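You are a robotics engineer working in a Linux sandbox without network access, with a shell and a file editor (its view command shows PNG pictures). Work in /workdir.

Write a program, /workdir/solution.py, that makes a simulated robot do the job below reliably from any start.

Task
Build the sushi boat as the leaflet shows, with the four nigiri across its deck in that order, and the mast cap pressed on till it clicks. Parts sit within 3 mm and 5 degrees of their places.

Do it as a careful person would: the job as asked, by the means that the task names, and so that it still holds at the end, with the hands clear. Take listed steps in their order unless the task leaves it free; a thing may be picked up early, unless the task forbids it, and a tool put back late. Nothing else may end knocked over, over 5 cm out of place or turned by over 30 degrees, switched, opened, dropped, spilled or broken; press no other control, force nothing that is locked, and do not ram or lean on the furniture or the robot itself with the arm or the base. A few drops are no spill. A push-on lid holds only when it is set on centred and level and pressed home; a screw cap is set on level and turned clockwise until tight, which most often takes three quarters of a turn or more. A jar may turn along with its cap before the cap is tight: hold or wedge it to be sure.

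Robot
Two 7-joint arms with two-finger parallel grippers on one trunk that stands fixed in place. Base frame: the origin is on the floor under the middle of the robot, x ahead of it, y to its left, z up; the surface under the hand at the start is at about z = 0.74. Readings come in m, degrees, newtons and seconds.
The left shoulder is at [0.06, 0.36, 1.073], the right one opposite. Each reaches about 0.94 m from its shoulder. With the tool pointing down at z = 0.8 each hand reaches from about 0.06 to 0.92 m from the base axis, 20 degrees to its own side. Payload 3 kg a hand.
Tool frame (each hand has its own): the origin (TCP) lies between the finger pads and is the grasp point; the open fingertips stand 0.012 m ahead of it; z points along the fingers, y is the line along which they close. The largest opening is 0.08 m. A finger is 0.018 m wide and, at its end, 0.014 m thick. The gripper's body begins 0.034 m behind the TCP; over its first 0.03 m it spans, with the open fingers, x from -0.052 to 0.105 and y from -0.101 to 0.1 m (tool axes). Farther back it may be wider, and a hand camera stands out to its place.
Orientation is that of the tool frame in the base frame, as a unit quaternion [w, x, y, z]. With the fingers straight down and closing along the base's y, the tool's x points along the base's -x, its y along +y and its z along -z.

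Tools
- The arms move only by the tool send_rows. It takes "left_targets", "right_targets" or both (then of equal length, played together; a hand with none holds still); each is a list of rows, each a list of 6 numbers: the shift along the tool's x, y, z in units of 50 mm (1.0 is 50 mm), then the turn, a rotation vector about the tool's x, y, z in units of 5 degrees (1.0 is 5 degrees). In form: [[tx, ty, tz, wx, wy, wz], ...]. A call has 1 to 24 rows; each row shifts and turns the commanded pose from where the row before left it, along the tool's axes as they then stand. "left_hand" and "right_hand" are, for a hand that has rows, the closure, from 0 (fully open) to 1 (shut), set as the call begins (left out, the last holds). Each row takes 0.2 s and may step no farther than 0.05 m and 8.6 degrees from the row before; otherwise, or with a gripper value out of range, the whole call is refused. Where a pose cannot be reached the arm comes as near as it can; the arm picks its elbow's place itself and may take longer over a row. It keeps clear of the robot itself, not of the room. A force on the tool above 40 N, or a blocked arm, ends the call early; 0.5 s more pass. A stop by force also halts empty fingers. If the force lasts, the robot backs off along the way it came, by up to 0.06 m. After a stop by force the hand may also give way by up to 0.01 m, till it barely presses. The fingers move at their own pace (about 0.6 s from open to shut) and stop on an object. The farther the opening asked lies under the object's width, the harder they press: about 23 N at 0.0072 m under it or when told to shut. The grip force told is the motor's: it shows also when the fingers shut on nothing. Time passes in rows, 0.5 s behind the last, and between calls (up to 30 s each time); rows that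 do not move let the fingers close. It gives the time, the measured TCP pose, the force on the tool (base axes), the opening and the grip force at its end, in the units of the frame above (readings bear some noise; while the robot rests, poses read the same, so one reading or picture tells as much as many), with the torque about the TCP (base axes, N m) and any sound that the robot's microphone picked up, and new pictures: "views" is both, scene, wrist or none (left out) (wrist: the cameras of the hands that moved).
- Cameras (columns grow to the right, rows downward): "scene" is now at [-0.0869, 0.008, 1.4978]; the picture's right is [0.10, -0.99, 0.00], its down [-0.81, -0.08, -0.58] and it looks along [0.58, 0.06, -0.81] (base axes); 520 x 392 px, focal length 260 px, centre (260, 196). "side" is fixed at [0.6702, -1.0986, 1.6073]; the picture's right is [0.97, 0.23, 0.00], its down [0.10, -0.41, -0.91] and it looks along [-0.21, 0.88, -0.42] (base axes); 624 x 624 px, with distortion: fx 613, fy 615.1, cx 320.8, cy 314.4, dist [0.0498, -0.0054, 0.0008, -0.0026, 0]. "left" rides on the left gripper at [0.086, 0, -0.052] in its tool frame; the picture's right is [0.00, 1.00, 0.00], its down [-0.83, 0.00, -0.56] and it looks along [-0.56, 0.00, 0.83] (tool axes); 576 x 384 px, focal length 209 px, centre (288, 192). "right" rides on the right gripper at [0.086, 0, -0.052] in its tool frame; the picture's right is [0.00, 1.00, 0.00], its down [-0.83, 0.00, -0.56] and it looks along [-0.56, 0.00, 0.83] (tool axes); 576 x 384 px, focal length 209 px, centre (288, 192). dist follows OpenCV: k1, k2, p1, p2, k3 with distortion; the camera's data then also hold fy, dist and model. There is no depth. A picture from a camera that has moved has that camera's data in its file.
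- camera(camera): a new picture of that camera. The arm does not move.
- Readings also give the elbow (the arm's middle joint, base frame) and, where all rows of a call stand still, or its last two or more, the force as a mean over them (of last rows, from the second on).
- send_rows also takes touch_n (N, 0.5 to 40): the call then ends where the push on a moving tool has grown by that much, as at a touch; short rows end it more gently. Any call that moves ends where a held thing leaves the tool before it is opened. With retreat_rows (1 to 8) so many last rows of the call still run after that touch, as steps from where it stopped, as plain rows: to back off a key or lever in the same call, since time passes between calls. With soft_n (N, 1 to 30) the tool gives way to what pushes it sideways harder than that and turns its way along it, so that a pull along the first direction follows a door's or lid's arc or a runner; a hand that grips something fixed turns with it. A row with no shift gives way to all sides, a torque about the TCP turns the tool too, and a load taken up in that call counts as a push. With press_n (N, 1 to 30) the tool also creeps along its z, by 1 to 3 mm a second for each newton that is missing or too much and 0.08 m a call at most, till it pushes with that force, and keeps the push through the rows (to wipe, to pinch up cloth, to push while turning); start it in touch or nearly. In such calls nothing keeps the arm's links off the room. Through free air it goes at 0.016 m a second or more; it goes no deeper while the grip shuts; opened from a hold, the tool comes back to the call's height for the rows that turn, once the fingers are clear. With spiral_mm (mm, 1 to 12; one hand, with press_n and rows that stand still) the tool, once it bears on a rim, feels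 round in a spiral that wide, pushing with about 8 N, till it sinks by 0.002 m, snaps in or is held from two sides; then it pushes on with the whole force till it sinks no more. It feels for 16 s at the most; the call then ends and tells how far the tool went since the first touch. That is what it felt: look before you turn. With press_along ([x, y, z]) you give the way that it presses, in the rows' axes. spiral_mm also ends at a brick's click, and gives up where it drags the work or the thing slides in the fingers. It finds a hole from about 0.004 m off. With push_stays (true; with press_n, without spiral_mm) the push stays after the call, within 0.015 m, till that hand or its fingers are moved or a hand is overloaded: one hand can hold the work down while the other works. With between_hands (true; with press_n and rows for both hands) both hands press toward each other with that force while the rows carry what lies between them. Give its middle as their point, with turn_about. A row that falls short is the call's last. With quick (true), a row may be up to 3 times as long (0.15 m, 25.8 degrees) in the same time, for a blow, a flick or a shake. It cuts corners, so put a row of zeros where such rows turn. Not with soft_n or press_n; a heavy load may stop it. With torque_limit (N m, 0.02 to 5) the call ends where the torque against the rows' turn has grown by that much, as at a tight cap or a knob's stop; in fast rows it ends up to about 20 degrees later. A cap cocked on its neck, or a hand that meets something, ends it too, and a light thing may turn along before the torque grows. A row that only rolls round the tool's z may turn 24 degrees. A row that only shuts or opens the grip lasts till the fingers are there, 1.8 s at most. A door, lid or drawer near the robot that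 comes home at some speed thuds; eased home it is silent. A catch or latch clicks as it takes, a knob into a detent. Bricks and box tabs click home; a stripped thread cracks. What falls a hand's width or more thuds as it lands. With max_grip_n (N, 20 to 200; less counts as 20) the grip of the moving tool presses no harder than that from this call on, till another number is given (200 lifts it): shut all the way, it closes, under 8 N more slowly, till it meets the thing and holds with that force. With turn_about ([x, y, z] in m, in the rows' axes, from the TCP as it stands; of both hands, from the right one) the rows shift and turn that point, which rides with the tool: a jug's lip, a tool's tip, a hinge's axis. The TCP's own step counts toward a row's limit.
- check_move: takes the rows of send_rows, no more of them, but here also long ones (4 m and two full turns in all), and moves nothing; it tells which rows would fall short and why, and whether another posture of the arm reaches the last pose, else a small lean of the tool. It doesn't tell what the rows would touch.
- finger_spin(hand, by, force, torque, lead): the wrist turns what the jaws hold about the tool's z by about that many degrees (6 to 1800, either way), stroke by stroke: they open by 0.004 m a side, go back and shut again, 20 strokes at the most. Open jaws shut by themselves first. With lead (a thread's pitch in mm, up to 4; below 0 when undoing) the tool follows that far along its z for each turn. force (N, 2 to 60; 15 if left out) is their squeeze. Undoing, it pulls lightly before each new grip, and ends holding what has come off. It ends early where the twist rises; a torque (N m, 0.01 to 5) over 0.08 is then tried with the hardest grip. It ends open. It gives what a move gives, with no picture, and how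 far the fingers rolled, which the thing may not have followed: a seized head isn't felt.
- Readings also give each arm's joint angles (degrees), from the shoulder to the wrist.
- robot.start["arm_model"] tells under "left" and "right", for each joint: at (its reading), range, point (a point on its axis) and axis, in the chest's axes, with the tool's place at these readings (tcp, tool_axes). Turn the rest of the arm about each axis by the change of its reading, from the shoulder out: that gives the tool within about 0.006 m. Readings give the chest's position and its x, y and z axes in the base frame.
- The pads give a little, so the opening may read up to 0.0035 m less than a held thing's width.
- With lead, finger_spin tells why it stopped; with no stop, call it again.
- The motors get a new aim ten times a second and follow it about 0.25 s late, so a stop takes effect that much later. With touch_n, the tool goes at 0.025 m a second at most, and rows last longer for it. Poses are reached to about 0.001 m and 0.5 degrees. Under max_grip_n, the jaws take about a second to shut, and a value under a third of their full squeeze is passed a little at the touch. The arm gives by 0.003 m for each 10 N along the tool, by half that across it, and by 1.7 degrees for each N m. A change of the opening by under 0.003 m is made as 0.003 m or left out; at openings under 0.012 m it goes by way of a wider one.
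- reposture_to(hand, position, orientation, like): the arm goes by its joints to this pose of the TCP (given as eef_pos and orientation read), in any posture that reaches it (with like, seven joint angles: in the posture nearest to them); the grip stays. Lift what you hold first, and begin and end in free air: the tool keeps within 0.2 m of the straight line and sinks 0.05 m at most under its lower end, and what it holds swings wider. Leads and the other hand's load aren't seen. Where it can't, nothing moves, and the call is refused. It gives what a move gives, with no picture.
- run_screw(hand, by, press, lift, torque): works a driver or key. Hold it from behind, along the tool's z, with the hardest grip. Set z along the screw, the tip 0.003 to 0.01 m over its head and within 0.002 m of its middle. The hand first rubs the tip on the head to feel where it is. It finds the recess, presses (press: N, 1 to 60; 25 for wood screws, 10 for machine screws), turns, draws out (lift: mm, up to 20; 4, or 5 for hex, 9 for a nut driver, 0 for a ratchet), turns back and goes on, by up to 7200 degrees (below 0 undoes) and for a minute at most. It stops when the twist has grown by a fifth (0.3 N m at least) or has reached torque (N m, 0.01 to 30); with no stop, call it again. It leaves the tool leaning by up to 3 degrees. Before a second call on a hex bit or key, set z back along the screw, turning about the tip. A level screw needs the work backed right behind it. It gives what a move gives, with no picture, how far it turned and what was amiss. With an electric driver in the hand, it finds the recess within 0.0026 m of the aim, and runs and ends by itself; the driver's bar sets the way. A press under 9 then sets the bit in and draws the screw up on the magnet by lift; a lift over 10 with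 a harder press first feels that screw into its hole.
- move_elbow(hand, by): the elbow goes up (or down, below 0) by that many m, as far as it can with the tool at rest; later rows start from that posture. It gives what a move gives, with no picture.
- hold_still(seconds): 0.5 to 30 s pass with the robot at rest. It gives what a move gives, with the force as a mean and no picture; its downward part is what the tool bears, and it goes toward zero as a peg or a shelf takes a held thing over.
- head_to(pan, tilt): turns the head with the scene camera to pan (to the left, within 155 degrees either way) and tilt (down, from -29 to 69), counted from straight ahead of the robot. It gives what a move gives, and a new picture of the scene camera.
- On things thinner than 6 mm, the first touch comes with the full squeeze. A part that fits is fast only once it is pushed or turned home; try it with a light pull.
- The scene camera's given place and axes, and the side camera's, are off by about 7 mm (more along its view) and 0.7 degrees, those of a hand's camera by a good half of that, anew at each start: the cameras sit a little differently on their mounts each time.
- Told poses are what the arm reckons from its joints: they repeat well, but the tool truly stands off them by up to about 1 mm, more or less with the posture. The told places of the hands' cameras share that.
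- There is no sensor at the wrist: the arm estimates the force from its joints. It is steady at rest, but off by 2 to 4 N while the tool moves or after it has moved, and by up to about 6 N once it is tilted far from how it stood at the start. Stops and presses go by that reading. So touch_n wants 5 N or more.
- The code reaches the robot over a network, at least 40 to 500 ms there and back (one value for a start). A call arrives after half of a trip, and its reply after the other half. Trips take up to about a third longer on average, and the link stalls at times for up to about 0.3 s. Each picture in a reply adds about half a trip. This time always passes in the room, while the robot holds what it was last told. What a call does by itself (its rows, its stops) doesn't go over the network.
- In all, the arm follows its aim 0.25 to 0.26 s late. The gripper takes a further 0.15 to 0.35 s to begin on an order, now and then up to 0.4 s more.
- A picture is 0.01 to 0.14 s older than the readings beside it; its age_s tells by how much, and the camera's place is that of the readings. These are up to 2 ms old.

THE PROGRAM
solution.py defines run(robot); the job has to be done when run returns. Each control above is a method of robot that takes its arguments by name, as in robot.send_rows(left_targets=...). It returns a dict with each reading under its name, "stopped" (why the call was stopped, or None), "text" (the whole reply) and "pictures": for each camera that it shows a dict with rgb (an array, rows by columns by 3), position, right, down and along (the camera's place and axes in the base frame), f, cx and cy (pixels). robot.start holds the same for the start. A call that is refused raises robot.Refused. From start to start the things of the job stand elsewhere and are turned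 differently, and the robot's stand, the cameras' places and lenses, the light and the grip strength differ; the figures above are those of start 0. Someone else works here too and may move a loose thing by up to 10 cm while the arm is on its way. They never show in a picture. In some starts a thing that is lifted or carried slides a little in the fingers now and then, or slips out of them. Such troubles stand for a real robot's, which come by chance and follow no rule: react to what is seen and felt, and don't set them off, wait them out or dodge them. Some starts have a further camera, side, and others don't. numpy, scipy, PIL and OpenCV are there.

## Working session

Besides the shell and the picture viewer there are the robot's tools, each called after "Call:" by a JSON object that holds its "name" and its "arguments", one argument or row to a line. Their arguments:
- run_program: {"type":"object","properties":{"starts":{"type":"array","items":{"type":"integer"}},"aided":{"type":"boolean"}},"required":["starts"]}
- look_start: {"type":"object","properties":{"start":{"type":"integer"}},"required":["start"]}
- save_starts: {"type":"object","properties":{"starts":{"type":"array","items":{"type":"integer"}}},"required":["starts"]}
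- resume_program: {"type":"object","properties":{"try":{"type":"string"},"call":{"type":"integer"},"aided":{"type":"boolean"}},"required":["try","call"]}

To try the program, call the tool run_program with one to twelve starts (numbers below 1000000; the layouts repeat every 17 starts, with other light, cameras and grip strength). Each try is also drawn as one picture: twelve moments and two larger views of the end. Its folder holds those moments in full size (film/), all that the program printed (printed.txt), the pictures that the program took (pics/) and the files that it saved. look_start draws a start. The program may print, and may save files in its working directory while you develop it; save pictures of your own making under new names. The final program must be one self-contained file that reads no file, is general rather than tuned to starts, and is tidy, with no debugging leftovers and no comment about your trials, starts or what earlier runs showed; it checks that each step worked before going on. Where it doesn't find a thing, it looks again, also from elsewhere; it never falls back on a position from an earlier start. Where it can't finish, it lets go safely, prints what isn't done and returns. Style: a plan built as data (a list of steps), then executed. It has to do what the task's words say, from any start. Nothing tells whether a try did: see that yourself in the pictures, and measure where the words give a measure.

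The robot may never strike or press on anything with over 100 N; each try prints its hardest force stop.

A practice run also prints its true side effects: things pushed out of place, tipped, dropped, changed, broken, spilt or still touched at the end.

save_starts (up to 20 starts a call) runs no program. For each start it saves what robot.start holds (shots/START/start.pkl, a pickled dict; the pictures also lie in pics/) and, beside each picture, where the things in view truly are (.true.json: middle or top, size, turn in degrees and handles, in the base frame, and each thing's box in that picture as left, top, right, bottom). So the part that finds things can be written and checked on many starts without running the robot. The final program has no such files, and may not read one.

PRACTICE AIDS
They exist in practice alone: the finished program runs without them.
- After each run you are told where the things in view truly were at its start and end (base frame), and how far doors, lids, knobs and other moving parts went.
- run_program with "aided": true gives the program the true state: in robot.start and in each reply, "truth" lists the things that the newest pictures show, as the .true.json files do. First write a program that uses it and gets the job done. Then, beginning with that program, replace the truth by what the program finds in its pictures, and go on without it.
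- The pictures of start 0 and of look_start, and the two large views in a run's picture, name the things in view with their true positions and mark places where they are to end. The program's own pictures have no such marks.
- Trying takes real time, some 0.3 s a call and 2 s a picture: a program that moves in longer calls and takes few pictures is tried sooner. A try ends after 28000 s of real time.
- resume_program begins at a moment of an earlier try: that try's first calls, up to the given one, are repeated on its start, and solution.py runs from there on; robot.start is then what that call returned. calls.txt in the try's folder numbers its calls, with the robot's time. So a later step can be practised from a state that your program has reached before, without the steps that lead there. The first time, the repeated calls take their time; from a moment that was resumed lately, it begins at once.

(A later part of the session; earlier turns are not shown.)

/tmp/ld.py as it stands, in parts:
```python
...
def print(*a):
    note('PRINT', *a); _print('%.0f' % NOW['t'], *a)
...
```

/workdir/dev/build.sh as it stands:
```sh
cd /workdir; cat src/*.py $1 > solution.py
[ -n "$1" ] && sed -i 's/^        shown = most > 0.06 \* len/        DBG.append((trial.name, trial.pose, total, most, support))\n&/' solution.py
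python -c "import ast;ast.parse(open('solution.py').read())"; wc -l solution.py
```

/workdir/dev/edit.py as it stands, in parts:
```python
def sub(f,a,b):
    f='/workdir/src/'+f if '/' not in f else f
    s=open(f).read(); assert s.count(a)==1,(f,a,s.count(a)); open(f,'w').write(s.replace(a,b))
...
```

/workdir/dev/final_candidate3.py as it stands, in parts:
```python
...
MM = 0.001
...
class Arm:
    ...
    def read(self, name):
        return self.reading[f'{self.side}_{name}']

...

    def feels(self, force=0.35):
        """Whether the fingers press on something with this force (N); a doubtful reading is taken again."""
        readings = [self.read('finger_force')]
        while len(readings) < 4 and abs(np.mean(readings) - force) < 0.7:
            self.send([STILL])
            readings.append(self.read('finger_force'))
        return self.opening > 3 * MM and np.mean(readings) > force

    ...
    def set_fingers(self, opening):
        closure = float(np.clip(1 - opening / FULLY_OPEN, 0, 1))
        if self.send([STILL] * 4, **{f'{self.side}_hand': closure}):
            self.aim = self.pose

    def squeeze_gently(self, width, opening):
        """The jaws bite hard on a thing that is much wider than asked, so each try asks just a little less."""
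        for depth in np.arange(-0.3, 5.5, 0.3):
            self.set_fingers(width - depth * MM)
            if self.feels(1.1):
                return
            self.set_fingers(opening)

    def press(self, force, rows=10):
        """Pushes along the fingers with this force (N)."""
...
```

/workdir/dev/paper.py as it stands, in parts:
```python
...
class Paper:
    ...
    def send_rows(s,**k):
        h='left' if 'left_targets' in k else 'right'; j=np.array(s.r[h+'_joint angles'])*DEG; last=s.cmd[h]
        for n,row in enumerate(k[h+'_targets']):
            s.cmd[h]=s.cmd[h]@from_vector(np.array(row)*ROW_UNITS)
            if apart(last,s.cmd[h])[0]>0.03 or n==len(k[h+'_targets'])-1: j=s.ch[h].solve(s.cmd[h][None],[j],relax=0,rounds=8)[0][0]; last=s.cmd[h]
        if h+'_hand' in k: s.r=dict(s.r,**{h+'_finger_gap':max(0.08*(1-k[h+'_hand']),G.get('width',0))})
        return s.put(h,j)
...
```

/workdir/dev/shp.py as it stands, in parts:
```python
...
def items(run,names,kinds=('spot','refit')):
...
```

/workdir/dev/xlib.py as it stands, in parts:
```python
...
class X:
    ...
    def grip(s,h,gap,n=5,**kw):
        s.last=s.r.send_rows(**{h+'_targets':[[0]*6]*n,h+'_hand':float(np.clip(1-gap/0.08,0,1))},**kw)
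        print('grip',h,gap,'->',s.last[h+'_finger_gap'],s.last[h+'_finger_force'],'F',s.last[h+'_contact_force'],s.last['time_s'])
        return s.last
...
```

```bash
cd /workdir; for s in 58 66 84; do echo == $s; python - <<E
import collections
L=[l.split() for l in open('runs/040_start$s/grip.txt')]
by=collections.OrderedDict()
for l in L: by.setdefault(l[0],[]).append(l)
for n,ls in by.items():
    print(n,' | '.join('%s%s %s>%s'%('S' if l[1]=='1' else 'F',l[2][1:],l[5],l[7]) for l in ls))
E
done; cat runs/040_start58/printed.txt | head -5
```

```text
== 58
tuna F9.9 60.0/0.0>60.0/0.1 | F9.4 59.7/2.0>59.4/1.4 | F8.9 59.1/1.3>59.1/1.6 | S9.9 62.1/0.1>59.4/0.6 | S9.4 59.4/1.1>59.4/1.3 | S8.9 57.9/2.9>57.9/3.3 | F9.9 60.0/0.0>60.0/0.2 | F9.4 59.4/1.0>59.4/0.7 | F8.9 59.1/2.1>59.1/2.1 | S9.9 59.4/1.0>59.4/0.8 | S9.4 59.7/1.0>59.7/1.4 | S8.9 59.4/2.0>59.4/1.8 | F9.9 59.7/1.5>60.0/1.2 | F9.4 59.4/2.0>59.4/1.6 | F8.9 57.9/3.7>57.9/3.6 | S9.9 59.4/1.1>59.4/1.3 | S9.4 59.7/1.3>59.7/1.6 | S8.9 59.4/1.4>59.4/1.2 | F9.9 60.3/0.2>60.3/0.0 | F9.4 59.7/1.4>59.7/0.0 | F8.9 59.1/1.6>59.1/1.5 | S9.9 59.4/1.1>59.4/0.9 | S9.4 61.5/0.0>59.1/1.7 | S8.9 58.2/5.4>57.9/3.2
omelette S9.9 59.7/1.1>59.7/1.3 | S9.4 59.4/1.3>59.4/1.5 | S8.9 57.9/3.3>57.9/3.3 | F9.9 60.3/1.1>60.3/0.5 | F9.4 59.4/1.7>59.4/1.0 | F8.9 59.1/1.1>59.1/1.4 | S9.9 59.4/1.5>59.4/1.6 | S9.4 59.7/0.6>59.7/1.1 | S8.9 58.2/4.1>57.9/3.7 | F9.9 60.0/0.4>60.0/0.1 | F9.4 59.4/1.3>59.4/0.7 | F8.9 58.8/1.8>59.1/2.1 | S9.9 62.1/0.1>59.4/1.3 | S9.4 59.7/1.2>59.7/0.5 | S8.9 59.4/1.8>59.4/1.5 | F9.9 58.5/3.0>58.5/3.1 | F9.4 58.2/3.9>57.9/2.7 | F8.9 57.3/5.5>57.3/4.3 | S9.9 60.0/1.3>60.0/0.9 | S9.4 59.4/1.4>59.4/0.8 | S8.9 59.1/2.3>59.1/2.3 | F9.9 60.0/0.3>60.0/0.0 | F9.4 59.4/1.2>59.4/0.6 | F8.9 59.1/1.9>59.1/1.5
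prawn F9.9 60.0/0.2>60.0/0.0 | F9.4 59.4/1.3>59.4/1.4 | F8.9 59.1/1.7>59.1/2.0 | S9.9 59.4/1.0>59.4/1.4 | S9.4 59.4/1.1>59.4/0.9 | S8.9 59.4/1.4>59.4/0.7 | F9.9 60.3/0.1>60.3/0.0 | F9.4 59.7/0.7>59.7/1.4 | F8.9 59.1/1.8>59.1/1.8 | S9.9 62.1/0.0>59.4/0.3 | S9.4 59.7/0.7>59.7/1.7 | S8.9 59.1/1.4>59.1/0.8 | F9.9 60.0/0.1>60.0/0.0 | F9.4 59.4/0.4>59.4/1.3 | F8.9 59.1/1.7>59.1/1.5 | S9.9 62.1/0.0>59.7/2.2 | S9.4 58.2/3.3>57.9/2.9 | S8.9 59.1/6.2>58.2/3.8 | F9.9 60.0/0.1>60.0/0.0 | F9.4 59.4/1.2>59.4/0.8 | F8.9 58.8/1.2>58.8/1.7 | S9.9 59.4/0.9>59.4/0.8 | S9.4 59.7/1.1>59.7/0.9 | S8.9 59.1/0.8>59.1/1.4
== 66
omelette S9.9 60.2/0.1>60.2/0.0 | S9.4 59.5/1.0>59.8/2.0 | S8.9 59.5/0.7>59.5/0.7 | F9.9 60.2/1.0>60.2/1.0 | F9.4 59.5/0.9>59.5/1.2 | F8.9 59.2/1.5>59.2/1.1 | S9.9 60.2/0.0>60.2/0.4 | S9.4 59.8/1.6>59.8/1.1 | S8.9 59.5/1.4>59.5/2.4 | F9.9 60.2/0.9>60.2/0.7 | F9.4 59.8/1.2>59.5/1.0 | F8.9 59.5/2.3>59.5/2.3 | S9.9 60.5/0.1>60.5/0.1 | S9.4 59.8/1.6>59.8/0.6 | S8.9 59.5/1.1>59.5/0.8 | F9.9 60.5/0.1>60.5/0.1 | F9.4 59.8/1.7>59.8/0.9 | F8.9 59.2/1.5>59.2/1.6 | S9.9 60.2/0.1>60.2/0.1 | S9.4 59.8/1.0>59.8/1.1 | S8.9 59.5/1.2>59.5/0.8 | F9.9 60.5/0.1>60.5/0.0 | F9.4 59.8/1.1>60.2/1.0 | F8.9 59.8/1.8>59.8/2.1
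mackerel S9.9 60.2/0.4>60.2/0.2 | S9.4 59.5/1.0>59.5/1.3 | S8.9 59.2/0.8>59.2/1.3 | F9.9 60.2/0.0>60.2/0.1 | F9.4 59.5/0.7>59.5/1.1 | F8.9 59.2/1.3>59.2/1.5 | S9.9 60.2/0.2>60.2/0.0 | S9.4 59.5/1.3>59.5/0.9 | S8.9 59.2/1.8>59.2/0.8 | F9.9 60.2/0.2>60.2/0.2 | F9.4 59.8/1.8>59.8/1.6 | F8.9 59.2/1.5>59.2/0.9 | S9.9 60.2/0.0>60.2/0.2 | S9.4 59.8/0.4>59.8/0.9 | S8.9 59.2/1.2>59.2/1.2 | F9.9 58.9/3.1>58.9/3.0 | F9.4 59.2/1.4>59.2/1.0 | F8.9 59.2/1.0>59.2/1.6 | S9.9 60.2/0.0>60.2/0.1 | S9.4 59.8/1.2>59.8/1.1 | S8.9 59.2/1.2>59.2/1.0 | F9.9 60.2/0.3>60.2/0.4 | F9.4 59.8/1.3>59.8/0.8 | F8.9 59.2/0.9>59.2/1.0
== 84
tuna F9.9 60.0/0.0>60.0/0.1 | F9.4 59.2/0.7>59.2/0.7 | F8.9 57.6/3.3>57.6/3.7 | S9.9 59.6/0.2>59.6/0.3 | S9.4 58.0/2.9>58.0/2.2 | S8.9 58.6/0.1>58.6/0.1 | F9.9 59.6/0.1>59.6/0.0 | F9.4 59.6/0.2>59.6/0.2 | F8.9 58.6/0.1>58.6/0.1 | S9.9 59.6/0.1>59.6/0.1 | S9.4 59.6/0.0>59.6/0.1 | S8.9 58.6/0.0>58.6/0.2 | F9.9 59.6/0.0>59.6/0.1 | F9.4 59.6/0.0>59.6/0.1 | F8.9 58.6/0.1>58.6/0.0 | S9.9 59.6/0.0>59.6/0.0 | S9.4 59.6/0.1>59.6/0.0 | S8.9 58.8/0.0>58.8/0.1 | F9.9 59.8/0.1>59.8/0.1 | F9.4 59.8/0.4>59.8/0.0 | F8.9 58.8/0.0>58.8/0.0 | S9.9 59.6/0.1>59.6/0.1 | S9.4 59.6/0.0>59.6/0.0 | S8.9 58.8/0.0>58.8/0.0
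omelette S9.9 60.0/0.5>60.0/0.6 | S9.4 57.6/2.9>57.6/2.9 | S8.9 59.2/1.7>59.2/1.1 | F9.9 60.2/0.0>60.2/0.0 | F9.4 59.4/1.2>59.4/0.8 | F8.9 58.8/0.8>58.8/1.2 | S9.9 60.0/0.6>60.0/0.5 | S9.4 60.8/0.1>60.8/0.1 | S8.9 58.4/0.1>58.4/0.2 | F9.9 59.6/0.0>59.6/0.0 | F9.4 59.6/0.1>59.6/0.0 | F8.9 58.4/0.1>58.4/0.0 | S9.9 59.6/0.1>59.6/0.1 | S9.4 59.6/0.0>59.6/0.0 | S8.9 58.8/0.1>58.8/0.0 | F9.9 59.6/0.1>59.6/0.0 | F9.4 59.6/0.1>59.6/0.0 | F8.9 58.8/0.1>58.8/0.2 | S9.9 59.8/0.0>59.8/0.0 | S9.4 59.8/0.0>59.8/0.0 | S8.9 58.8/0.0>58.8/0.0 | F9.9 59.8/0.1>59.8/0.0 | F9.4 59.8/0.0>59.8/0.0 | F8.9 58.8/0.2>58.8/0.1
prawn F9.9 60.0/0.6>60.0/1.3 | F9.4 59.2/0.7>59.2/1.4 | F8.9 57.8/3.5>57.8/3.2 | S9.9 60.0/1.0>60.0/1.0 | S9.4 59.2/1.0>59.2/0.8 | S8.9 60.2/0.1>60.2/0.1 | F9.9 60.2/0.0>60.2/0.0 | F9.4 59.6/0.4>59.6/0.7 | F8.9 58.8/1.1>58.8/1.2 | S9.9 60.0/1.0>60.0/1.2 | S9.4 59.2/0.7>59.2/0.9 | S8.9 60.2/0.0>60.2/0.1 | F9.9 60.2/0.1>60.2/0.0 | F9.4 59.4/1.3>59.4/0.4 | F8.9 58.8/1.3>58.8/1.1 | S9.9 60.0/0.4>60.0/1.1 | S9.4 59.2/0.6>59.2/1.4 | S8.9 60.2/0.0>60.2/0.0 | F9.9 60.2/0.1>60.2/0.1 | F9.4 59.6/0.9>59.6/1.0 | F8.9 58.8/1.1>58.8/1.7 | S9.9 60.0/0.4>60.0/0.2 | S9.4 59.2/0.9>59.2/1.5 | S8.9 57.8/2.5>58.0/2.8
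mackerel S9.9 60.0/1.5>60.0/1.0 | S9.4 59.4/1.4>59.4/1.2 | S8.9 61.2/0.0>58.8/1.6 | F9.9 60.0/0.7>60.0/0.5 | F9.4 59.2/1.1>59.2/1.2 | F8.9 57.6/3.1>57.6/3.2 | S9.9 60.0/1.2>60.0/0.5 | S9.4 59.2/1.0>59.2/0.6 | S8.9 58.0/2.3>58.0/2.7 | F9.9 60.2/0.1>60.2/0.0 | F9.4 59.2/0.0>59.2/0.1 | F8.9 59.2/0.1>59.2/0.1 | S9.9 60.4/0.0>60.4/0.1 | S9.4 60.8/0.1>60.8/0.0 | S8.9 58.8/0.1>58.8/0.0 | F9.9 59.6/0.1>59.6/0.0 | F9.4 59.6/0.2>59.6/0.0 | F8.9 58.8/0.1>58.8/0.1 | S9.9 59.8/0.0>59.8/0.0 | S9.4 59.2/0.0>59.2/0.0 | S8.9 60.2/0.0>60.2/0.0 | F9.9 60.2/0.2>60.2/0.1 | F9.4 59.2/0.1>59.2/0.0 | F8.9 59.2/0.0>59.2/0.1
mackerel touch
```

```bash
cd /workdir; cat > solution.py <<'E'
def run(robot):
    r=robot.send_rows(left_targets=[[0.0]*6])
    print(r['left_finger_gap'])
E
```

```text
(no output)
```

Call:
{"name": "resume_program", "arguments": {
  "try": "050_start192",
  "call": 432
}}

```text
start 192: the program ran to its end; ended at 739 s after 1 calls; force stops 0; side effects: none; picture: runs/052_start192/film.png
truly, at the start (base frame, m): boat hull middle [0.624, -0.015, 0.782], turned -84.0 degrees; bamboo deck middle [0.442, -0.02, 0.754], turned -90.0 degrees; boat cabin middle [0.476, 0.426, 0.763], turned -113.0 degrees; cabin roof middle [0.627, 0.317, 0.756], turned 95.0 degrees; boat railing middle [0.413, -0.302, 0.752], turned -54.0 degrees; boat railing middle [0.371, -0.083, 0.752], turned 87.0 degrees; boat mast middle [0.575, -0.385, 0.834], turned -90.0 degrees; boat sail middle [0.66, -0.347, 0.809], turned -90.0 degrees; tuna nigiri middle [0.58, 0.253, 0.753], turned -91.0 degrees; omelette nigiri middle [0.457, 0.269, 0.765], turned -176.0 degrees; mackerel nigiri middle [0.667, 0.401, 0.753], turned 179.0 degrees; mast cap middle [0.505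, -0.399, 0.749], turned 41.0 degrees; sushi slate middle [0.434, 0.227, 0.746], turned -93.0 degrees
truly, at the end (base frame, m): boat hull middle [0.624, -0.015, 0.782], turned -84.0 degrees; bamboo deck middle [0.618, 0.031, 0.794], turned -84.0 degrees; boat cabin middle [0.602, 0.178, 0.815], turned -84.0 degrees; cabin roof middle [0.602, 0.179, 0.846], turned 6.0 degrees; boat railing middle [0.557, 0.025, 0.804], turned 97.0 degrees; boat railing middle [0.68, 0.038, 0.804], turned 96.0 degrees; boat mast middle [0.575, -0.385, 0.834], turned -90.0 degrees; boat sail middle [0.66, -0.347, 0.809], turned -90.0 degrees; tuna nigiri middle [0.611, 0.099, 0.805], turned 96.0 degrees; omelette nigiri middle [0.615, 0.055, 0.805], turned -83.0 degrees; prawn nigiri middle [0.362, 0.227, 0.753], turned -10.0 degrees; mackerel nigiri middle [0.667, 0.401, 0.753], turned 179.0 degrees; mast cap middle [0.505, -0.399, 0.749], turned 41.0 degrees; sushi slate middle [0.434, 0.227, 0.746], turned -93.0 degrees
0.08
```

```bash
cd /workdir; cat > solution.py <<'E'
import numpy as np
def run(robot):
    def rd(r): return '%.1f/%.1f'%(r['left_finger_gap']*1000,r['left_finger_force'])
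    def sf(o,n=3):
        r=robot.send_rows(left_targets=[[0.0]*6],left_hand=float(1-o/80)); out=[rd(r)]
        for _ in range(n): out.append(rd(robot.send_rows(left_targets=[[0.0]*6])))
        if o<70: print(o,*out)
    for o in [59.4]*6+[59.1]*4+[58.8]+[59.4]:
        sf(o); sf(80,1)
E
```

```text
(no output)
```

Call:
{"name": "resume_program", "arguments": {
  "try": "050_start192",
  "call": 432
}}

```text
start 192: the program ran to its end; ended at 805 s after 72 calls; force stops 0; side effects: none; picture: runs/053_start192/film.png
truly, at the start (base frame, m): boat hull middle [0.624, -0.015, 0.782], turned -84.0 degrees; bamboo deck middle [0.442, -0.02, 0.754], turned -90.0 degrees; boat cabin middle [0.476, 0.426, 0.763], turned -113.0 degrees; cabin roof middle [0.627, 0.317, 0.756], turned 95.0 degrees; boat railing middle [0.413, -0.302, 0.752], turned -54.0 degrees; boat railing middle [0.371, -0.083, 0.752], turned 87.0 degrees; boat mast middle [0.575, -0.385, 0.834], turned -90.0 degrees; boat sail middle [0.66, -0.347, 0.809], turned -90.0 degrees; tuna nigiri middle [0.58, 0.253, 0.753], turned -91.0 degrees; omelette nigiri middle [0.457, 0.269, 0.765], turned -176.0 degrees; mackerel nigiri middle [0.667, 0.401, 0.753], turned 179.0 degrees; mast cap middle [0.505, -0.399, 0.749], turned 41.0 degrees; sushi slate middle [0.434, 0.227, 0.746], turned -93.0 degrees
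truly, at the end (base frame, m): boat hull middle [0.624, -0.015, 0.782], turned -84.0 degrees; bamboo deck middle [0.618, 0.031, 0.794], turned -84.0 degrees; boat cabin middle [0.602, 0.178, 0.815], turned -84.0 degrees; cabin roof middle [0.602, 0.179, 0.846], turned 6.0 degrees; boat railing middle [0.557, 0.025, 0.804], turned 97.0 degrees; boat railing middle [0.68, 0.038, 0.804], turned 96.0 degrees; boat mast middle [0.575, -0.385, 0.834], turned -90.0 degrees; boat sail middle [0.66, -0.347, 0.809], turned -90.0 degrees; tuna nigiri middle [0.611, 0.099, 0.805], turned 96.0 degrees; omelette nigiri middle [0.615, 0.055, 0.805], turned -83.0 degrees; prawn nigiri middle [0.362, 0.227, 0.753], turned -9.0 degrees; mackerel nigiri middle [0.667, 0.401, 0.753], turned 179.0 degrees; mast cap middle [0.505, -0.399, 0.749], turned 41.0 degrees; sushi slate middle [0.434, 0.227, 0.746], turned -93.0 degrees
59.4 59.3/1.3 59.3/0.6 59.3/1.1 59.3/1.1
59.4 59.3/1.0 59.3/1.1 59.3/0.8 59.3/1.1
59.4 59.3/0.9 59.3/0.9 59.3/0.9 59.3/0.7
59.4 59.3/1.1 59.3/0.5 59.3/0.7 59.3/0.5
59.4 59.3/1.0 59.3/1.1 59.3/1.1 59.3/0.6
59.4 59.3/1.7 59.3/0.3 59.3/1.7 59.3/1.3
59.1 59.3/0.4 59.3/0.7 59.3/0.3 59.3/1.1
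59.1 59.3/0.9 59.3/1.0 59.3/0.1 59.3/1.1
59.1 59.3/1.0 59.3/0.9 59.3/0.6 59.3/0.9
59.1 59.3/1.0 59.3/1.0 59.3/1.4 59.3/1.0
58.8 57.6/3.5 57.6/3.6 57.6/3.2 57.6/3.5
59.4 59.3/1.1 59.3/0.9 59.3/1.4 59.3/0.8
```

```bash
cd /workdir; cat > solution.py <<'E'
import numpy as np
def run(robot):
    def rd(r): return '%.1f/%.1f'%(r['left_finger_gap']*1000,r['left_finger_force'])
    def sf(o,n=3):
        r=robot.send_rows(left_targets=[[0.0]*6],left_hand=float(1-o/80)); out=[rd(r)]
        for _ in range(n):
            r=robot.send_rows(left_targets=[[0.0]*6]); out.append(rd(r))
        if o<70: print(o,*out)
        return r
    for k in range(25):
        r=sf(58.8,2); sf(80,1)
        if r['left_finger_force']<0.4 and r['left_finger_gap']<0.059: break
E
```

```text
(no output)
```

Call:
{"name": "resume_program", "arguments": {
  "try": "050_start192",
  "call": 432
}}

```text
start 192: the program ran to its end; ended at 763 s after 25 calls; force stops 0; side effects: none; picture: runs/054_start192/film.png
truly, at the start (base frame, m): boat hull middle [0.624, -0.015, 0.782], turned -84.0 degrees; bamboo deck middle [0.442, -0.02, 0.754], turned -90.0 degrees; boat cabin middle [0.476, 0.426, 0.763], turned -113.0 degrees; cabin roof middle [0.627, 0.317, 0.756], turned 95.0 degrees; boat railing middle [0.413, -0.302, 0.752], turned -54.0 degrees; boat railing middle [0.371, -0.083, 0.752], turned 87.0 degrees; boat mast middle [0.575, -0.385, 0.834], turned -90.0 degrees; boat sail middle [0.66, -0.347, 0.809], turned -90.0 degrees; tuna nigiri middle [0.58, 0.253, 0.753], turned -91.0 degrees; omelette nigiri middle [0.457, 0.269, 0.765], turned -176.0 degrees; mackerel nigiri middle [0.667, 0.401, 0.753], turned 179.0 degrees; mast cap middle [0.505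, -0.399, 0.749], turned 41.0 degrees; sushi slate middle [0.434, 0.227, 0.746], turned -93.0 degrees
truly, at the end (base frame, m): boat hull middle [0.624, -0.015, 0.782], turned -84.0 degrees; bamboo deck middle [0.618, 0.031, 0.794], turned -84.0 degrees; boat cabin middle [0.602, 0.178, 0.815], turned -84.0 degrees; cabin roof middle [0.602, 0.179, 0.846], turned 6.0 degrees; boat railing middle [0.557, 0.025, 0.804], turned 97.0 degrees; boat railing middle [0.68, 0.038, 0.804], turned 96.0 degrees; boat mast middle [0.575, -0.385, 0.834], turned -90.0 degrees; boat sail middle [0.66, -0.347, 0.809], turned -90.0 degrees; tuna nigiri middle [0.611, 0.099, 0.805], turned 96.0 degrees; omelette nigiri middle [0.615, 0.055, 0.805], turned -83.0 degrees; prawn nigiri middle [0.362, 0.227, 0.753], turned -98.0 degrees; mackerel nigiri middle [0.667, 0.401, 0.753], turned 179.0 degrees; mast cap middle [0.505, -0.399, 0.749], turned 41.0 degrees; sushi slate middle [0.434, 0.227, 0.746], turned -93.0 degrees
58.8 57.6/4.1 57.6/3.4 57.6/3.9
58.8 57.6/4.5 57.6/3.4 57.6/3.6
58.8 58.7/1.1 58.9/1.2 58.9/1.3
58.8 59.1/0.8 59.1/0.9 59.1/0.5
58.8 58.5/0.1 58.5/0.1 58.5/0.1
```

```bash
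cd /workdir; export OMP_NUM_THREADS=1 OPENBLAS_NUM_THREADS=1; python - <<'E'
exec(open('dev/edit.py').read())
sub('j_arm.py','''        """The jaws bite hard on a thing that is much wider than asked, so each try asks just a little less."""
        for depth in np.arange(-0.3, 5.5, 0.3):
            self.set_fingers(width - depth * MM)
            if self.feels(1.1):
''','''        """The jaws bite hard on a thing that is much wider than asked, so each try asks just a little less.

        A light touch is enough once the pads have sunk in; before that it may be no more than a corner's.
        """
        for depth in np.arange(-0.3, 5.5, 0.3):
            self.set_fingers(width - depth * MM)
            if self.feels(np.interp(width - self.opening, (0, 0.6 * MM), (1.1, 0.5))):
''')
sub('j_arm.py','def feels(self, force=0.35):','def feels(self, force=0.3):')
E
cat dev/edit.py; bash dev/build.sh; python dev/unused.py; diff solution.py dev/final_candidate3.py; md5sum solution.py
```

```text
def sub(f,a,b):
    f='/workdir/src/'+f if '/' not in f else f
    s=open(f).read(); assert s.count(a)==1,(f,a,s.count(a)); open(f,'w').write(s.replace(a,b))
def between(f,a,b,new):
    """replace from the start of a up to (not including) b"""
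    f='/workdir/src/'+f if '/' not in f else f
    s=open(f).read(); assert s.count(a)==1,(f,a,s.count(a)); i=s.index(a); j=s.index(b,i+1) if b else len(s); open(f,'w').write(s[:i]+new+s[j:])
2307 solution.py
unused ['__getitem__', '__init__', '__str__', 'run']
survey {'step'}
undefined set()
1162c1162
<     def feels(self, force=0.3):
---
>     def feels(self, force=0.35):
1223,1226c1223
<         """The jaws bite hard on a thing that is much wider than asked, so each try asks just a little less.
< 
<         A light touch is enough once the pads have sunk in; before that it may be no more than a corner's.
<         """
---
>         """The jaws bite hard on a thing that is much wider than asked, so each try asks just a little less."""
1229c1226
<             if self.feels(np.interp(width - self.opening, (0, 0.6 * MM), (1.1, 0.5))):
---
>             if self.feels(1.1):
15e8fcd9310dda40d1b3e2e8ce412cc9  solution.py
```

```bash
cd /workdir; cp solution.py dev/final_candidate4.py; bash dev/build.sh dev/log.py; cat dev/sum.sh; df -h /workdir | tail -1; du -sh runs
```

```text
2448 solution.py
# sum.sh RUN: the noteworthy lines of each log
for d in /workdir/runs/$1_start*; do echo "== $d $(grep -c 'IN PLACE' $d/log.txt) placed, pecks $(grep -o 'pecks [0-9]*' $d/log.txt | cut -d' ' -f2 | tr '\n' ' ')"; egrep "SLID|REJECTED|NOT |shows False|REFUSED|lowered False|TRUTH|thud" $d/log.txt | sed -E 's/ yaw[^ ]* tilt[^ ]*//g' | cut -c1-${2:-130} | head -${3:-14}; done
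/dev/vda        252G  9.3G   72G  12% /
7.3G	runs
```

Call:
{"name": "run_program", "arguments": {
  "starts": [192,84,58,195,196,197,198,199],
  "aided": true
}}

```text
start 192: the program ran to its end; ended at 1244 s after 718 calls; force stops 0; side effects: none; picture: runs/055_start192/film.png
truly, at the start (base frame, m): boat hull middle [0.624, -0.015, 0.782], turned -84.0 degrees; bamboo deck middle [0.442, -0.02, 0.754], turned -90.0 degrees; boat cabin middle [0.476, 0.426, 0.763], turned -113.0 degrees; cabin roof middle [0.627, 0.317, 0.756], turned 95.0 degrees; boat railing middle [0.413, -0.302, 0.752], turned -54.0 degrees; boat railing middle [0.371, -0.083, 0.752], turned 87.0 degrees; boat mast middle [0.575, -0.385, 0.834], turned -90.0 degrees; boat sail middle [0.66, -0.347, 0.809], turned -90.0 degrees; tuna nigiri middle [0.58, 0.253, 0.753], turned -91.0 degrees; omelette nigiri middle [0.457, 0.269, 0.765], turned -176.0 degrees; mackerel nigiri middle [0.667, 0.401, 0.753], turned 179.0 degrees; mast cap middle [0.505, -0.399, 0.749], turned 41.0 degrees; sushi slate middle [0.434, 0.227, 0.746], turned -93.0 degrees
truly, at the end (base frame, m): boat hull middle [0.623, -0.015, 0.782], turned -84.0 degrees; bamboo deck middle [0.618, 0.031, 0.794], turned -84.0 degrees; boat cabin middle [0.602, 0.178, 0.815], turned 6.0 degrees; cabin roof middle [0.602, 0.179, 0.846], turned 6.0 degrees; boat railing middle [0.557, 0.024, 0.804], turned -84.0 degrees; boat railing middle [0.679, 0.038, 0.804], turned 96.0 degrees; boat mast middle [0.636, -0.128, 0.87], turned -173.0 degrees; boat sail middle [0.636, -0.128, 0.903], turned -83.0 degrees; tuna nigiri middle [0.61, 0.1, 0.805], turned 96.0 degrees; omelette nigiri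 middle [0.616, 0.056, 0.805], turned -83.0 degrees; prawn nigiri middle [0.621, 0.008, 0.805], turned -84.0 degrees; mackerel nigiri middle [0.625, -0.038, 0.805], turned 96.0 degrees; mast cap middle [0.636, -0.128, 0.965], turned 152.0 degrees; sushi slate middle [0.434, 0.227, 0.746], turned -93.0 degrees
1104 moved: cap 89 at 1104.5
cpu 173 s, 210 pictures

start 84: the program ran to its end; ended at 1383 s after 761 calls; force stops 0; side effects: none; picture: runs/055_start84/film.png
truly, at the start (base frame, m): boat hull middle [0.66, 0.058, 0.782], turned -91.0 degrees; bamboo deck middle [0.507, 0.054, 0.754], turned -93.0 degrees; boat cabin middle [0.645, 0.353, 0.763], turned -103.0 degrees; cabin roof middle [0.656, 0.501, 0.756], turned 88.0 degrees; boat railing middle [0.78, -0.374, 0.752], turned -145.0 degrees; boat railing middle [0.455, -0.21, 0.752], turned 108.0 degrees; boat mast middle [0.625, -0.285, 0.834], turned -90.0 degrees; boat sail middle [0.71, -0.247, 0.809], turned -90.0 degrees; tuna nigiri middle [0.523, 0.423, 0.765], turned 35.0 degrees; omelette nigiri middle [0.781, 0.236, 0.753], turned 4.0 degrees; prawn nigiri middle [0.433, 0.315, 0.753], turned -14.0 degrees; mackerel nigiri middle [0.732, 0.394, 0.753], turned 81.0 degrees; mast cap middle [0.55, -0.321, 0.749], turned -48.0 degrees; sushi slate middle [0.516, 0.405, 0.746], turned -91.0 degrees
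truly, at the end (base frame, m): boat hull middle [0.659, 0.058, 0.782], turned -91.0 degrees; bamboo deck middle [0.66, 0.103, 0.794], turned -91.0 degrees; boat cabin middle [0.661, 0.252, 0.815], turned -1.0 degrees; cabin roof middle [0.661, 0.252, 0.846], turned 180.0 degrees; boat railing middle [0.598, 0.105, 0.804], turned -90.0 degrees; boat railing middle [0.722, 0.104, 0.804], turned 90.0 degrees; boat mast middle [0.658, -0.056, 0.87], turned -90.0 degrees; boat sail middle [0.659, -0.056, 0.903], turned -91.0 degrees; tuna nigiri middle [0.66, 0.174, 0.805], turned 90.0 degrees; omelette nigiri middle [0.66, 0.126, 0.805], turned 89.0 degrees; prawn nigiri middle [0.659, 0.082, 0.805], turned -90.0 degrees; mackerel nigiri middle [0.659, 0.035, 0.805], turned -90.0 degrees; mast cap middle [0.658, -0.056, 0.965], turned 115.0 degrees; sushi slate middle [0.516, 0.405, 0.746], turned -91.0 degrees
148 Setback: the deck did not go home
1153 moved: cap 63 at 1152.9
1195 Setback: stopped in row 4 (right hand): the held thing left the tool; the commanded pose is now the measured one
1223 moved: cap 44 at 1222.9
cpu 176 s, 227 pictures

start 58: the program ran to its end; ended at 1255 s after 731 calls; force stops 0; side effects: none; picture: runs/055_start58/film.png
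truly, at the start (base frame, m): boat hull middle [0.592, 0.037, 0.782], turned -95.0 degrees; bamboo deck middle [0.394, 0.028, 0.754], turned -89.0 degrees; boat cabin middle [0.712, 0.322, 0.763], turned 161.0 degrees; cabin roof middle [0.554, 0.405, 0.756], turned -81.0 degrees; boat railing middle [0.388, -0.2, 0.752], turned 94.0 degrees; boat railing middle [0.528, -0.424, 0.752], turned -133.0 degrees; boat mast middle [0.525, -0.335, 0.834], turned -90.0 degrees; boat sail middle [0.61, -0.297, 0.809], turned -90.0 degrees; tuna nigiri middle [0.579, 0.495, 0.753], turned -65.0 degrees; omelette nigiri middle [0.395, 0.384, 0.765], turned -79.0 degrees; prawn nigiri middle [0.401, 0.464, 0.753], turned 57.0 degrees; mackerel nigiri middle [0.356, 0.234, 0.753], turned -150.0 degrees; mast cap middle [0.57, -0.225, 0.749], turned 80.0 degrees; sushi slate middle [0.412, 0.299, 0.746], turned -79.0 degrees; sushi boat leaflet middle [0.848, 0.056, 0.873], turned -92.0 degrees
truly, at the end (base frame, m): boat hull middle [0.592, 0.037, 0.782], turned -95.0 degrees; bamboo deck middle [0.595, 0.084, 0.794], turned -95.0 degrees; boat cabin middle [0.608, 0.23, 0.815], turned -5.0 degrees; cabin roof middle [0.608, 0.23, 0.846], turned -95.0 degrees; boat railing middle [0.656, 0.078, 0.804], turned 85.0 degrees; boat railing middle [0.535, 0.088, 0.804], turned -95.0 degrees; boat mast middle [0.582, -0.076, 0.87], turned -95.0 degrees; boat sail middle [0.582, -0.076, 0.903], turned -95.0 degrees; tuna nigiri middle [0.601, 0.152, 0.805], turned -95.0 degrees; omelette nigiri middle [0.597, 0.106, 0.805], turned -95.0 degrees; prawn nigiri middle [0.594, 0.06, 0.805], turned -95.0 degrees; mackerel nigiri middle [0.589, 0.014, 0.805], turned 85.0 degrees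; mast cap middle [0.582, -0.076, 0.965], turned -10.0 degrees; sushi slate middle [0.412, 0.299, 0.746], turned -79.0 degrees
124 Setback: stopped in row 6 (right hand): the held thing left the tool; the commanded pose is now the measured one
181 moved: deck 68 at 181.0
cpu 159 s, 212 pictures

start 195: the program ran to its end; ended at 1258 s after 694 calls; force stops 0; side effects: none; picture: runs/055_start195/film.png
truly, at the start (base frame, m): boat hull middle [0.625, 0.108, 0.782], turned 87.0 degrees; bamboo deck middle [0.453, 0.06, 0.754], turned -93.0 degrees; boat cabin middle [0.714, 0.416, 0.763], turned 43.0 degrees; cabin roof middle [0.583, 0.539, 0.756], turned -123.0 degrees; boat railing middle [0.376, 0.067, 0.752], turned 91.0 degrees; boat railing middle [0.535, -0.331, 0.752], turned -177.0 degrees; boat mast middle [0.575, -0.235, 0.834], turned -90.0 degrees; boat sail middle [0.66, -0.197, 0.809], turned -90.0 degrees; tuna nigiri middle [0.55, 0.453, 0.753], turned 22.0 degrees; omelette nigiri middle [0.48, 0.55, 0.765], turned 66.0 degrees; prawn nigiri middle [0.359, 0.364, 0.754], turned 132.0 degrees; mackerel nigiri middle [0.392, 0.486, 0.76], turned -124.0 degrees; mast cap middle [0.447, -0.143, 0.749], turned 44.0 degrees; sushi slate middle [0.446, 0.441, 0.746], turned -100.0 degrees
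truly, at the end (base frame, m): boat hull middle [0.625, 0.108, 0.782], turned 87.0 degrees; bamboo deck middle [0.622, 0.062, 0.794], turned -93.0 degrees; boat cabin middle [0.614, -0.086, 0.815], turned -3.0 degrees; cabin roof middle [0.614, -0.085, 0.846], turned 87.0 degrees; boat railing middle [0.684, 0.059, 0.804], turned 87.0 degrees; boat railing middle [0.561, 0.066, 0.804], turned 87.0 degrees; boat mast middle [0.631, 0.222, 0.87], turned -93.0 degrees; boat sail middle [0.632, 0.223, 0.903], turned -93.0 degrees; tuna nigiri middle [0.619, -0.006, 0.805], turned 87.0 degrees; omelette nigiri middle [0.62, 0.04, 0.805], turned 87.0 degrees; prawn nigiri middle [0.623, 0.086, 0.805], turned -94.0 degrees; mackerel nigiri middle [0.627, 0.132, 0.805], turned 86.0 degrees; mast cap middle [0.631, 0.222, 0.965], turned 32.0 degrees; sushi slate middle [0.446, 0.441, 0.746], turned -100.0 degrees
cpu 160 s, 199 pictures

start 196: the program ran to its end; ended at 1321 s after 693 calls; force stops 0; side effects: none; picture: runs/055_start196/film.png
truly, at the start (base frame, m): boat hull middle [0.508, -0.026, 0.782], turned -92.0 degrees; bamboo deck middle [0.338, -0.013, 0.754], turned -103.0 degrees; boat cabin middle [0.649, 0.39, 0.763], turned -65.0 degrees; cabin roof middle [0.315, 0.415, 0.756], turned -178.0 degrees; boat railing middle [0.303, -0.366, 0.752], turned -76.0 degrees; boat railing middle [0.389, -0.274, 0.752], turned -98.0 degrees; boat mast middle [0.475, -0.385, 0.834], turned -90.0 degrees; boat sail middle [0.56, -0.347, 0.809], turned -90.0 degrees; tuna nigiri middle [0.431, 0.405, 0.753], turned 87.0 degrees; prawn nigiri middle [0.283, 0.255, 0.753], turned -168.0 degrees; mackerel nigiri middle [0.598, 0.26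, 0.753], turned 14.0 degrees; mast cap middle [0.636, 0.034, 0.749], turned -151.0 degrees; sushi boat leaflet middle [0.79, 0.03, 0.873], turned -89.0 degrees; sushi slate middle [0.36, 0.25, 0.746], turned -90.0 degrees
truly, at the end (base frame, m): boat hull middle [0.508, -0.026, 0.782], turned -92.0 degrees; bamboo deck middle [0.51, 0.02, 0.794], turned 88.0 degrees; boat cabin middle [0.517, 0.167, 0.815], turned -92.0 degrees; cabin roof middle [0.517, 0.167, 0.846], turned -93.0 degrees; boat railing middle [0.449, 0.023, 0.804], turned -93.0 degrees; boat railing middle [0.572, 0.017, 0.804], turned -92.0 degrees; boat mast middle [0.503, -0.14, 0.87], turned 88.0 degrees; boat sail middle [0.503, -0.14, 0.903], turned -93.0 degrees; tuna nigiri middle [0.513, 0.088, 0.805], turned 88.0 degrees; omelette nigiri middle [0.511, 0.043, 0.805], turned 87.0 degrees; prawn nigiri middle [0.509, -0.003, 0.805], turned 87.0 degrees; mackerel nigiri middle [0.507, -0.049, 0.805], turned 87.0 degrees; mast cap middle [0.503, -0.14, 0.965], turned 13.0 degrees; sushi slate middle [0.36, 0.25, 0.746], turned -90.0 degrees
1198 Setback: stopped (left hand): the arm was blocked; the commanded pose is now the measured one
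1204 Setback: stopped in row 3 (left hand): the arm was blocked; the commanded pose is now the measured one
cpu 212 s, 204 pictures

start 197: the program ran to its end; ended at 1291 s after 725 calls; force stops 0; side effects: none; picture: runs/055_start197/film.png
truly, at the start (base frame, m): boat hull middle [0.555, 0.074, 0.782], turned -90.0 degrees; bamboo deck middle [0.397, 0.109, 0.754], turned 92.0 degrees; boat cabin middle [0.56, 0.353, 0.763], turned 10.0 degrees; cabin roof middle [0.533, 0.514, 0.756], turned 99.0 degrees; boat railing middle [0.361, -0.234, 0.752], turned -58.0 degrees; boat railing middle [0.677, -0.033, 0.752], turned -97.0 degrees; boat mast middle [0.525, -0.285, 0.834], turned -90.0 degrees; boat sail middle [0.61, -0.247, 0.809], turned -90.0 degrees; tuna nigiri middle [0.463, 0.365, 0.761], turned 62.0 degrees; omelette nigiri middle [0.633, 0.467, 0.753], turned -32.0 degrees; prawn nigiri middle [0.379, 0.356, 0.765], turned 121.0 degrees; mackerel nigiri middle [0.348, 0.466, 0.753], turned 13.0 degrees; mast cap middle [0.35, -0.039, 0.749], turned 179.0 degrees; sushi slate middle [0.402, 0.355, 0.746], turned -97.0 degrees; sushi boat leaflet middle [0.842, 0.134, 0.873], turned -99.0 degrees
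truly, at the end (base frame, m): boat hull middle [0.555, 0.074, 0.782], turned -90.0 degrees; bamboo deck middle [0.555, 0.12, 0.794], turned -90.0 degrees; boat cabin middle [0.555, 0.268, 0.815], turned -91.0 degrees; cabin roof middle [0.556, 0.268, 0.846], turned 180.0 degrees; boat railing middle [0.493, 0.12, 0.804], turned 90.0 degrees; boat railing middle [0.617, 0.12, 0.804], turned 90.0 degrees; boat mast middle [0.555, -0.04, 0.87], turned -90.0 degrees; boat sail middle [0.556, -0.039, 0.903], turned -90.0 degrees; tuna nigiri middle [0.555, 0.188, 0.805], turned 90.0 degrees; omelette nigiri middle [0.555, 0.144, 0.805], turned -90.0 degrees; prawn nigiri middle [0.555, 0.098, 0.805], turned 90.0 degrees; mackerel nigiri middle [0.555, 0.051, 0.805], turned -90.0 degrees; mast cap middle [0.555, -0.04, 0.965], turned 25.0 degrees; sushi slate middle [0.403, 0.355, 0.746], turned -97.0 degrees
cpu 176 s, 205 pictures

start 198: the program ran to its end; ended at 6219 s after 2623 calls; force stops 0; side effects: none; picture: runs/055_start198/film.png
truly, at the start (base frame, m): boat hull middle [0.545, -0.039, 0.782], turned -94.0 degrees; bamboo deck middle [0.323, -0.015, 0.754], turned -85.0 degrees; boat cabin middle [0.473, 0.296, 0.763], turned -7.0 degrees; cabin roof middle [0.636, 0.282, 0.756], turned 54.0 degrees; boat railing middle [0.399, -0.284, 0.752], turned -86.0 degrees; boat railing middle [0.341, -0.256, 0.752], turned 80.0 degrees; boat mast middle [0.475, -0.385, 0.834], turned -90.0 degrees; boat sail middle [0.56, -0.347, 0.809], turned -90.0 degrees; tuna nigiri middle [0.339, 0.43, 0.753], turned 43.0 degrees; omelette nigiri middle [0.498, 0.423, 0.753], turned 166.0 degrees; prawn nigiri middle [0.374, 0.143,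 0.765], turned 172.0 degrees; mackerel nigiri middle [0.329, 0.178, 0.765], turned -168.0 degrees; mast cap middle [0.462, -0.44, 0.749], turned -44.0 degrees; sushi slate middle [0.365, 0.26, 0.746], turned -99.0 degrees; sushi boat leaflet middle [0.789, -0.007, 0.873], turned -84.0 degrees
truly, at the end (base frame, m): boat hull middle [0.545, -0.039, 0.782], turned -94.0 degrees; bamboo deck middle [0.548, 0.006, 0.794], turned 86.0 degrees; boat cabin middle [0.559, 0.154, 0.815], turned -4.0 degrees; cabin roof middle [0.56, 0.155, 0.846], turned 176.0 degrees; boat railing middle [0.61, 0.002, 0.804], turned -94.0 degrees; boat railing middle [0.487, 0.012, 0.804], turned 86.0 degrees; boat mast middle [0.475, -0.385, 0.834], turned -90.0 degrees; boat sail middle [0.56, -0.347, 0.809], turned -90.0 degrees; tuna nigiri middle [0.553, 0.075, 0.805], turned 86.0 degrees; omelette nigiri middle [0.55, 0.029, 0.805], turned 86.0 degrees; prawn nigiri middle [0.374, 0.136, 0.764], turned 171.0 degrees; mackerel nigiri middle [0.329, 0.178, 0.765], turned -168.0 degrees; mast cap middle [0.462, -0.44, 0.749], turned -44.0 degrees; sushi slate middle [0.365, 0.261, 0.746], turned -99.0 degrees
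870 Setback: missed the prawn
1304 moved: prawn 198 at 1303.7
1331 moved: prawn 197 at 1331.2
1412 moved: prawn 199 at 1411.7
1652 moved: prawn 199 at 1652.0
1690 moved: prawn 198 at 1689.6
1773 moved: prawn 200 at 1772.9
1989 moved: prawn 197 at 1989.1
2192 moved: prawn 197 at 2191.6
2219 moved: prawn 197 at 2219.4
2428 moved: prawn 197 at 2427.9
2457 moved: prawn 197 at 2457.2
2657 moved: prawn 200 at 2656.9
2684 moved: prawn 199 at 2684.5
2925 moved: prawn 198 at 2925.2
3136 moved: prawn 199 at 3135.7
3163 moved: prawn 196 at 3163.2
3245 moved: prawn 199 at 3245.2
3457 moved: prawn 198 at 3457.3
3486 moved: prawn 198 at 3485.6
3690 moved: prawn 198 at 3689.9
3890 moved: prawn 198 at 3889.5
3960 moved: prawn 18 at 3960.2
4111 moved: prawn 197 at 4110.8
4139 moved: prawn 197 at 4138.8
4220 moved: prawn 200 at 4219.7
4448 moved: prawn 200 at 4448.3
4679 moved: prawn 199 at 4678.8
4708 moved: prawn 198 at 4708.4
4921 moved: prawn 198 at 4921.2
5130 moved: prawn 196 at 5130.1
5348 moved: prawn 197 at 5347.5
5375 moved: prawn 196 at 5375.1
5460 moved: prawn 199 at 5460.2
5685 moved: prawn 200 at 5684.9
5727 moved: prawn 198 at 5726.6
5929 moved: prawn 200 at 5928.9
5961 moved: prawn 198 at 5961.1
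6169 moved: prawn 199 at 6169.0
6201 moved: prawn 198 at 6200.6
6201 Stopped: too many tries. Not done: build in prawn, build in mackerel, build in mast, build in sail, build in cap, press home cap, inspect parts
cpu 1094 s, 738 pictures

start 199: the program ran to its end; ended at 879 s after 553 calls; force stops 13, the hardest at 46 N; side effects: none; picture: runs/055_start199/film.png
truly, at the start (base frame, m): boat hull middle [0.505, 0.024, 0.782], turned -90.0 degrees; bamboo deck middle [0.343, 0.052, 0.754], turned -97.0 degrees; boat cabin middle [0.635, 0.281, 0.763], turned -43.0 degrees; cabin roof middle [0.61, 0.47, 0.756], turned -8.0 degrees; boat railing middle [0.326, -0.152, 0.752], turned -56.0 degrees; boat railing middle [0.368, -0.353, 0.752], turned 50.0 degrees; boat mast middle [0.475, -0.335, 0.834], turned -90.0 degrees; boat sail middle [0.56, -0.297, 0.809], turned -90.0 degrees; prawn nigiri middle [0.29, 0.262, 0.753], turned -3.0 degrees; mackerel nigiri middle [0.464, 0.366, 0.753], turned -50.0 degrees; mast cap middle [0.635, -0.03, 0.749], turned -165.0 degrees; sushi boat leaflet middle [0.775, -0.046, 0.873], turned -92.0 degrees; sushi slate middle [0.36, 0.3, 0.746], turned -90.0 degrees
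truly, at the end (base frame, m): boat hull middle [0.506, 0.014, 0.782], turned -95.0 degrees; bamboo deck middle [0.524, 0.059, 0.805], turned 86.0 degrees; boat cabin middle [0.635, 0.281, 0.763], turned -43.0 degrees; cabin roof middle [0.61, 0.47, 0.756], turned -8.0 degrees; boat railing middle [0.346, -0.17, 0.752], turned 90.0 degrees; boat railing middle [0.368, -0.353, 0.752], turned 50.0 degrees; boat mast middle [0.475, -0.335, 0.834], turned -90.0 degrees; boat sail middle [0.56, -0.297, 0.809], turned -90.0 degrees; prawn nigiri middle [0.29, 0.262, 0.753], turned -3.0 degrees; mast cap middle [0.635, -0.03, 0.749], turned -165.0 degrees; sushi slate middle [0.36, 0.3, 0.746], turned -90.0 degrees
ft hand): the force on the tool passed its limit at 44 N (the readings are from after the stop); the commanded pose is now the measured one
399 Setback: stopped in row 4 (left hand): the force on the tool passed its limit at 43 N (the readings are from after the stop); the commanded pose is now the measured one
502 Setback: stopped in row 4 (left hand): the force on the tool changed by as much as was asked; the commanded pose now lies on the row's line, as far along as the tool got
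527 Setback: stopped in row 4 (left hand): the force on the tool passed its limit at 44 N (the readings are from after the stop); the commanded pose is now the measured one
552 Setback: stopped in row 2 (left hand): the force on the tool passed its limit at 43 N (the readings are from after the stop); the commanded pose is now the measured one
618 Setback: stopped in row 4 (left hand): the force on the tool passed its limit at 45 N (the readings are from after the stop); the commanded pose is now the measured one
643 Setback: stopped in row 2 (left hand): the force on the tool passed its limit at 44 N (the readings are from after the stop); the commanded pose is now the measured one
668 Setback: stopped in row 4 (left hand): the force on the tool passed its limit at 41 N (the readings are from after the stop); the commanded pose is now the measured one
737 Setback: stopped in row 4 (left hand): the force on the tool passed its limit at 44 N (the readings are from after the stop); the commanded pose is now the measured one
760 Setback: the arm fell short
770 Setback: stopped in row 5 (left hand): the force on the tool passed its limit at 40 N (the readings are from after the stop); the commanded pose is now the measured one
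835 Setback: stopped in row 4 (left hand): the force on the tool passed its limit at 46 N (the readings are from after the stop); the commanded pose is now the measured one
860 Setback: stopped in row 4 (left hand): the force on the tool passed its limit at 43 N (the readings are from after the stop); the commanded pose is now the measured one
860 Stopped: stopped in row 4 (left hand): the force on the tool passed its limit at 43 N (the readings are from after the stop); the commanded pose is now the measured one. Not done: build in railing, build in other railing, build in cabin, build in roof, build in tuna, build in omelette, build in prawn, build in mackerel, build in mast, build in sail, build in cap, press home cap, inspect parts
cpu 113 s, 171 pictures
```

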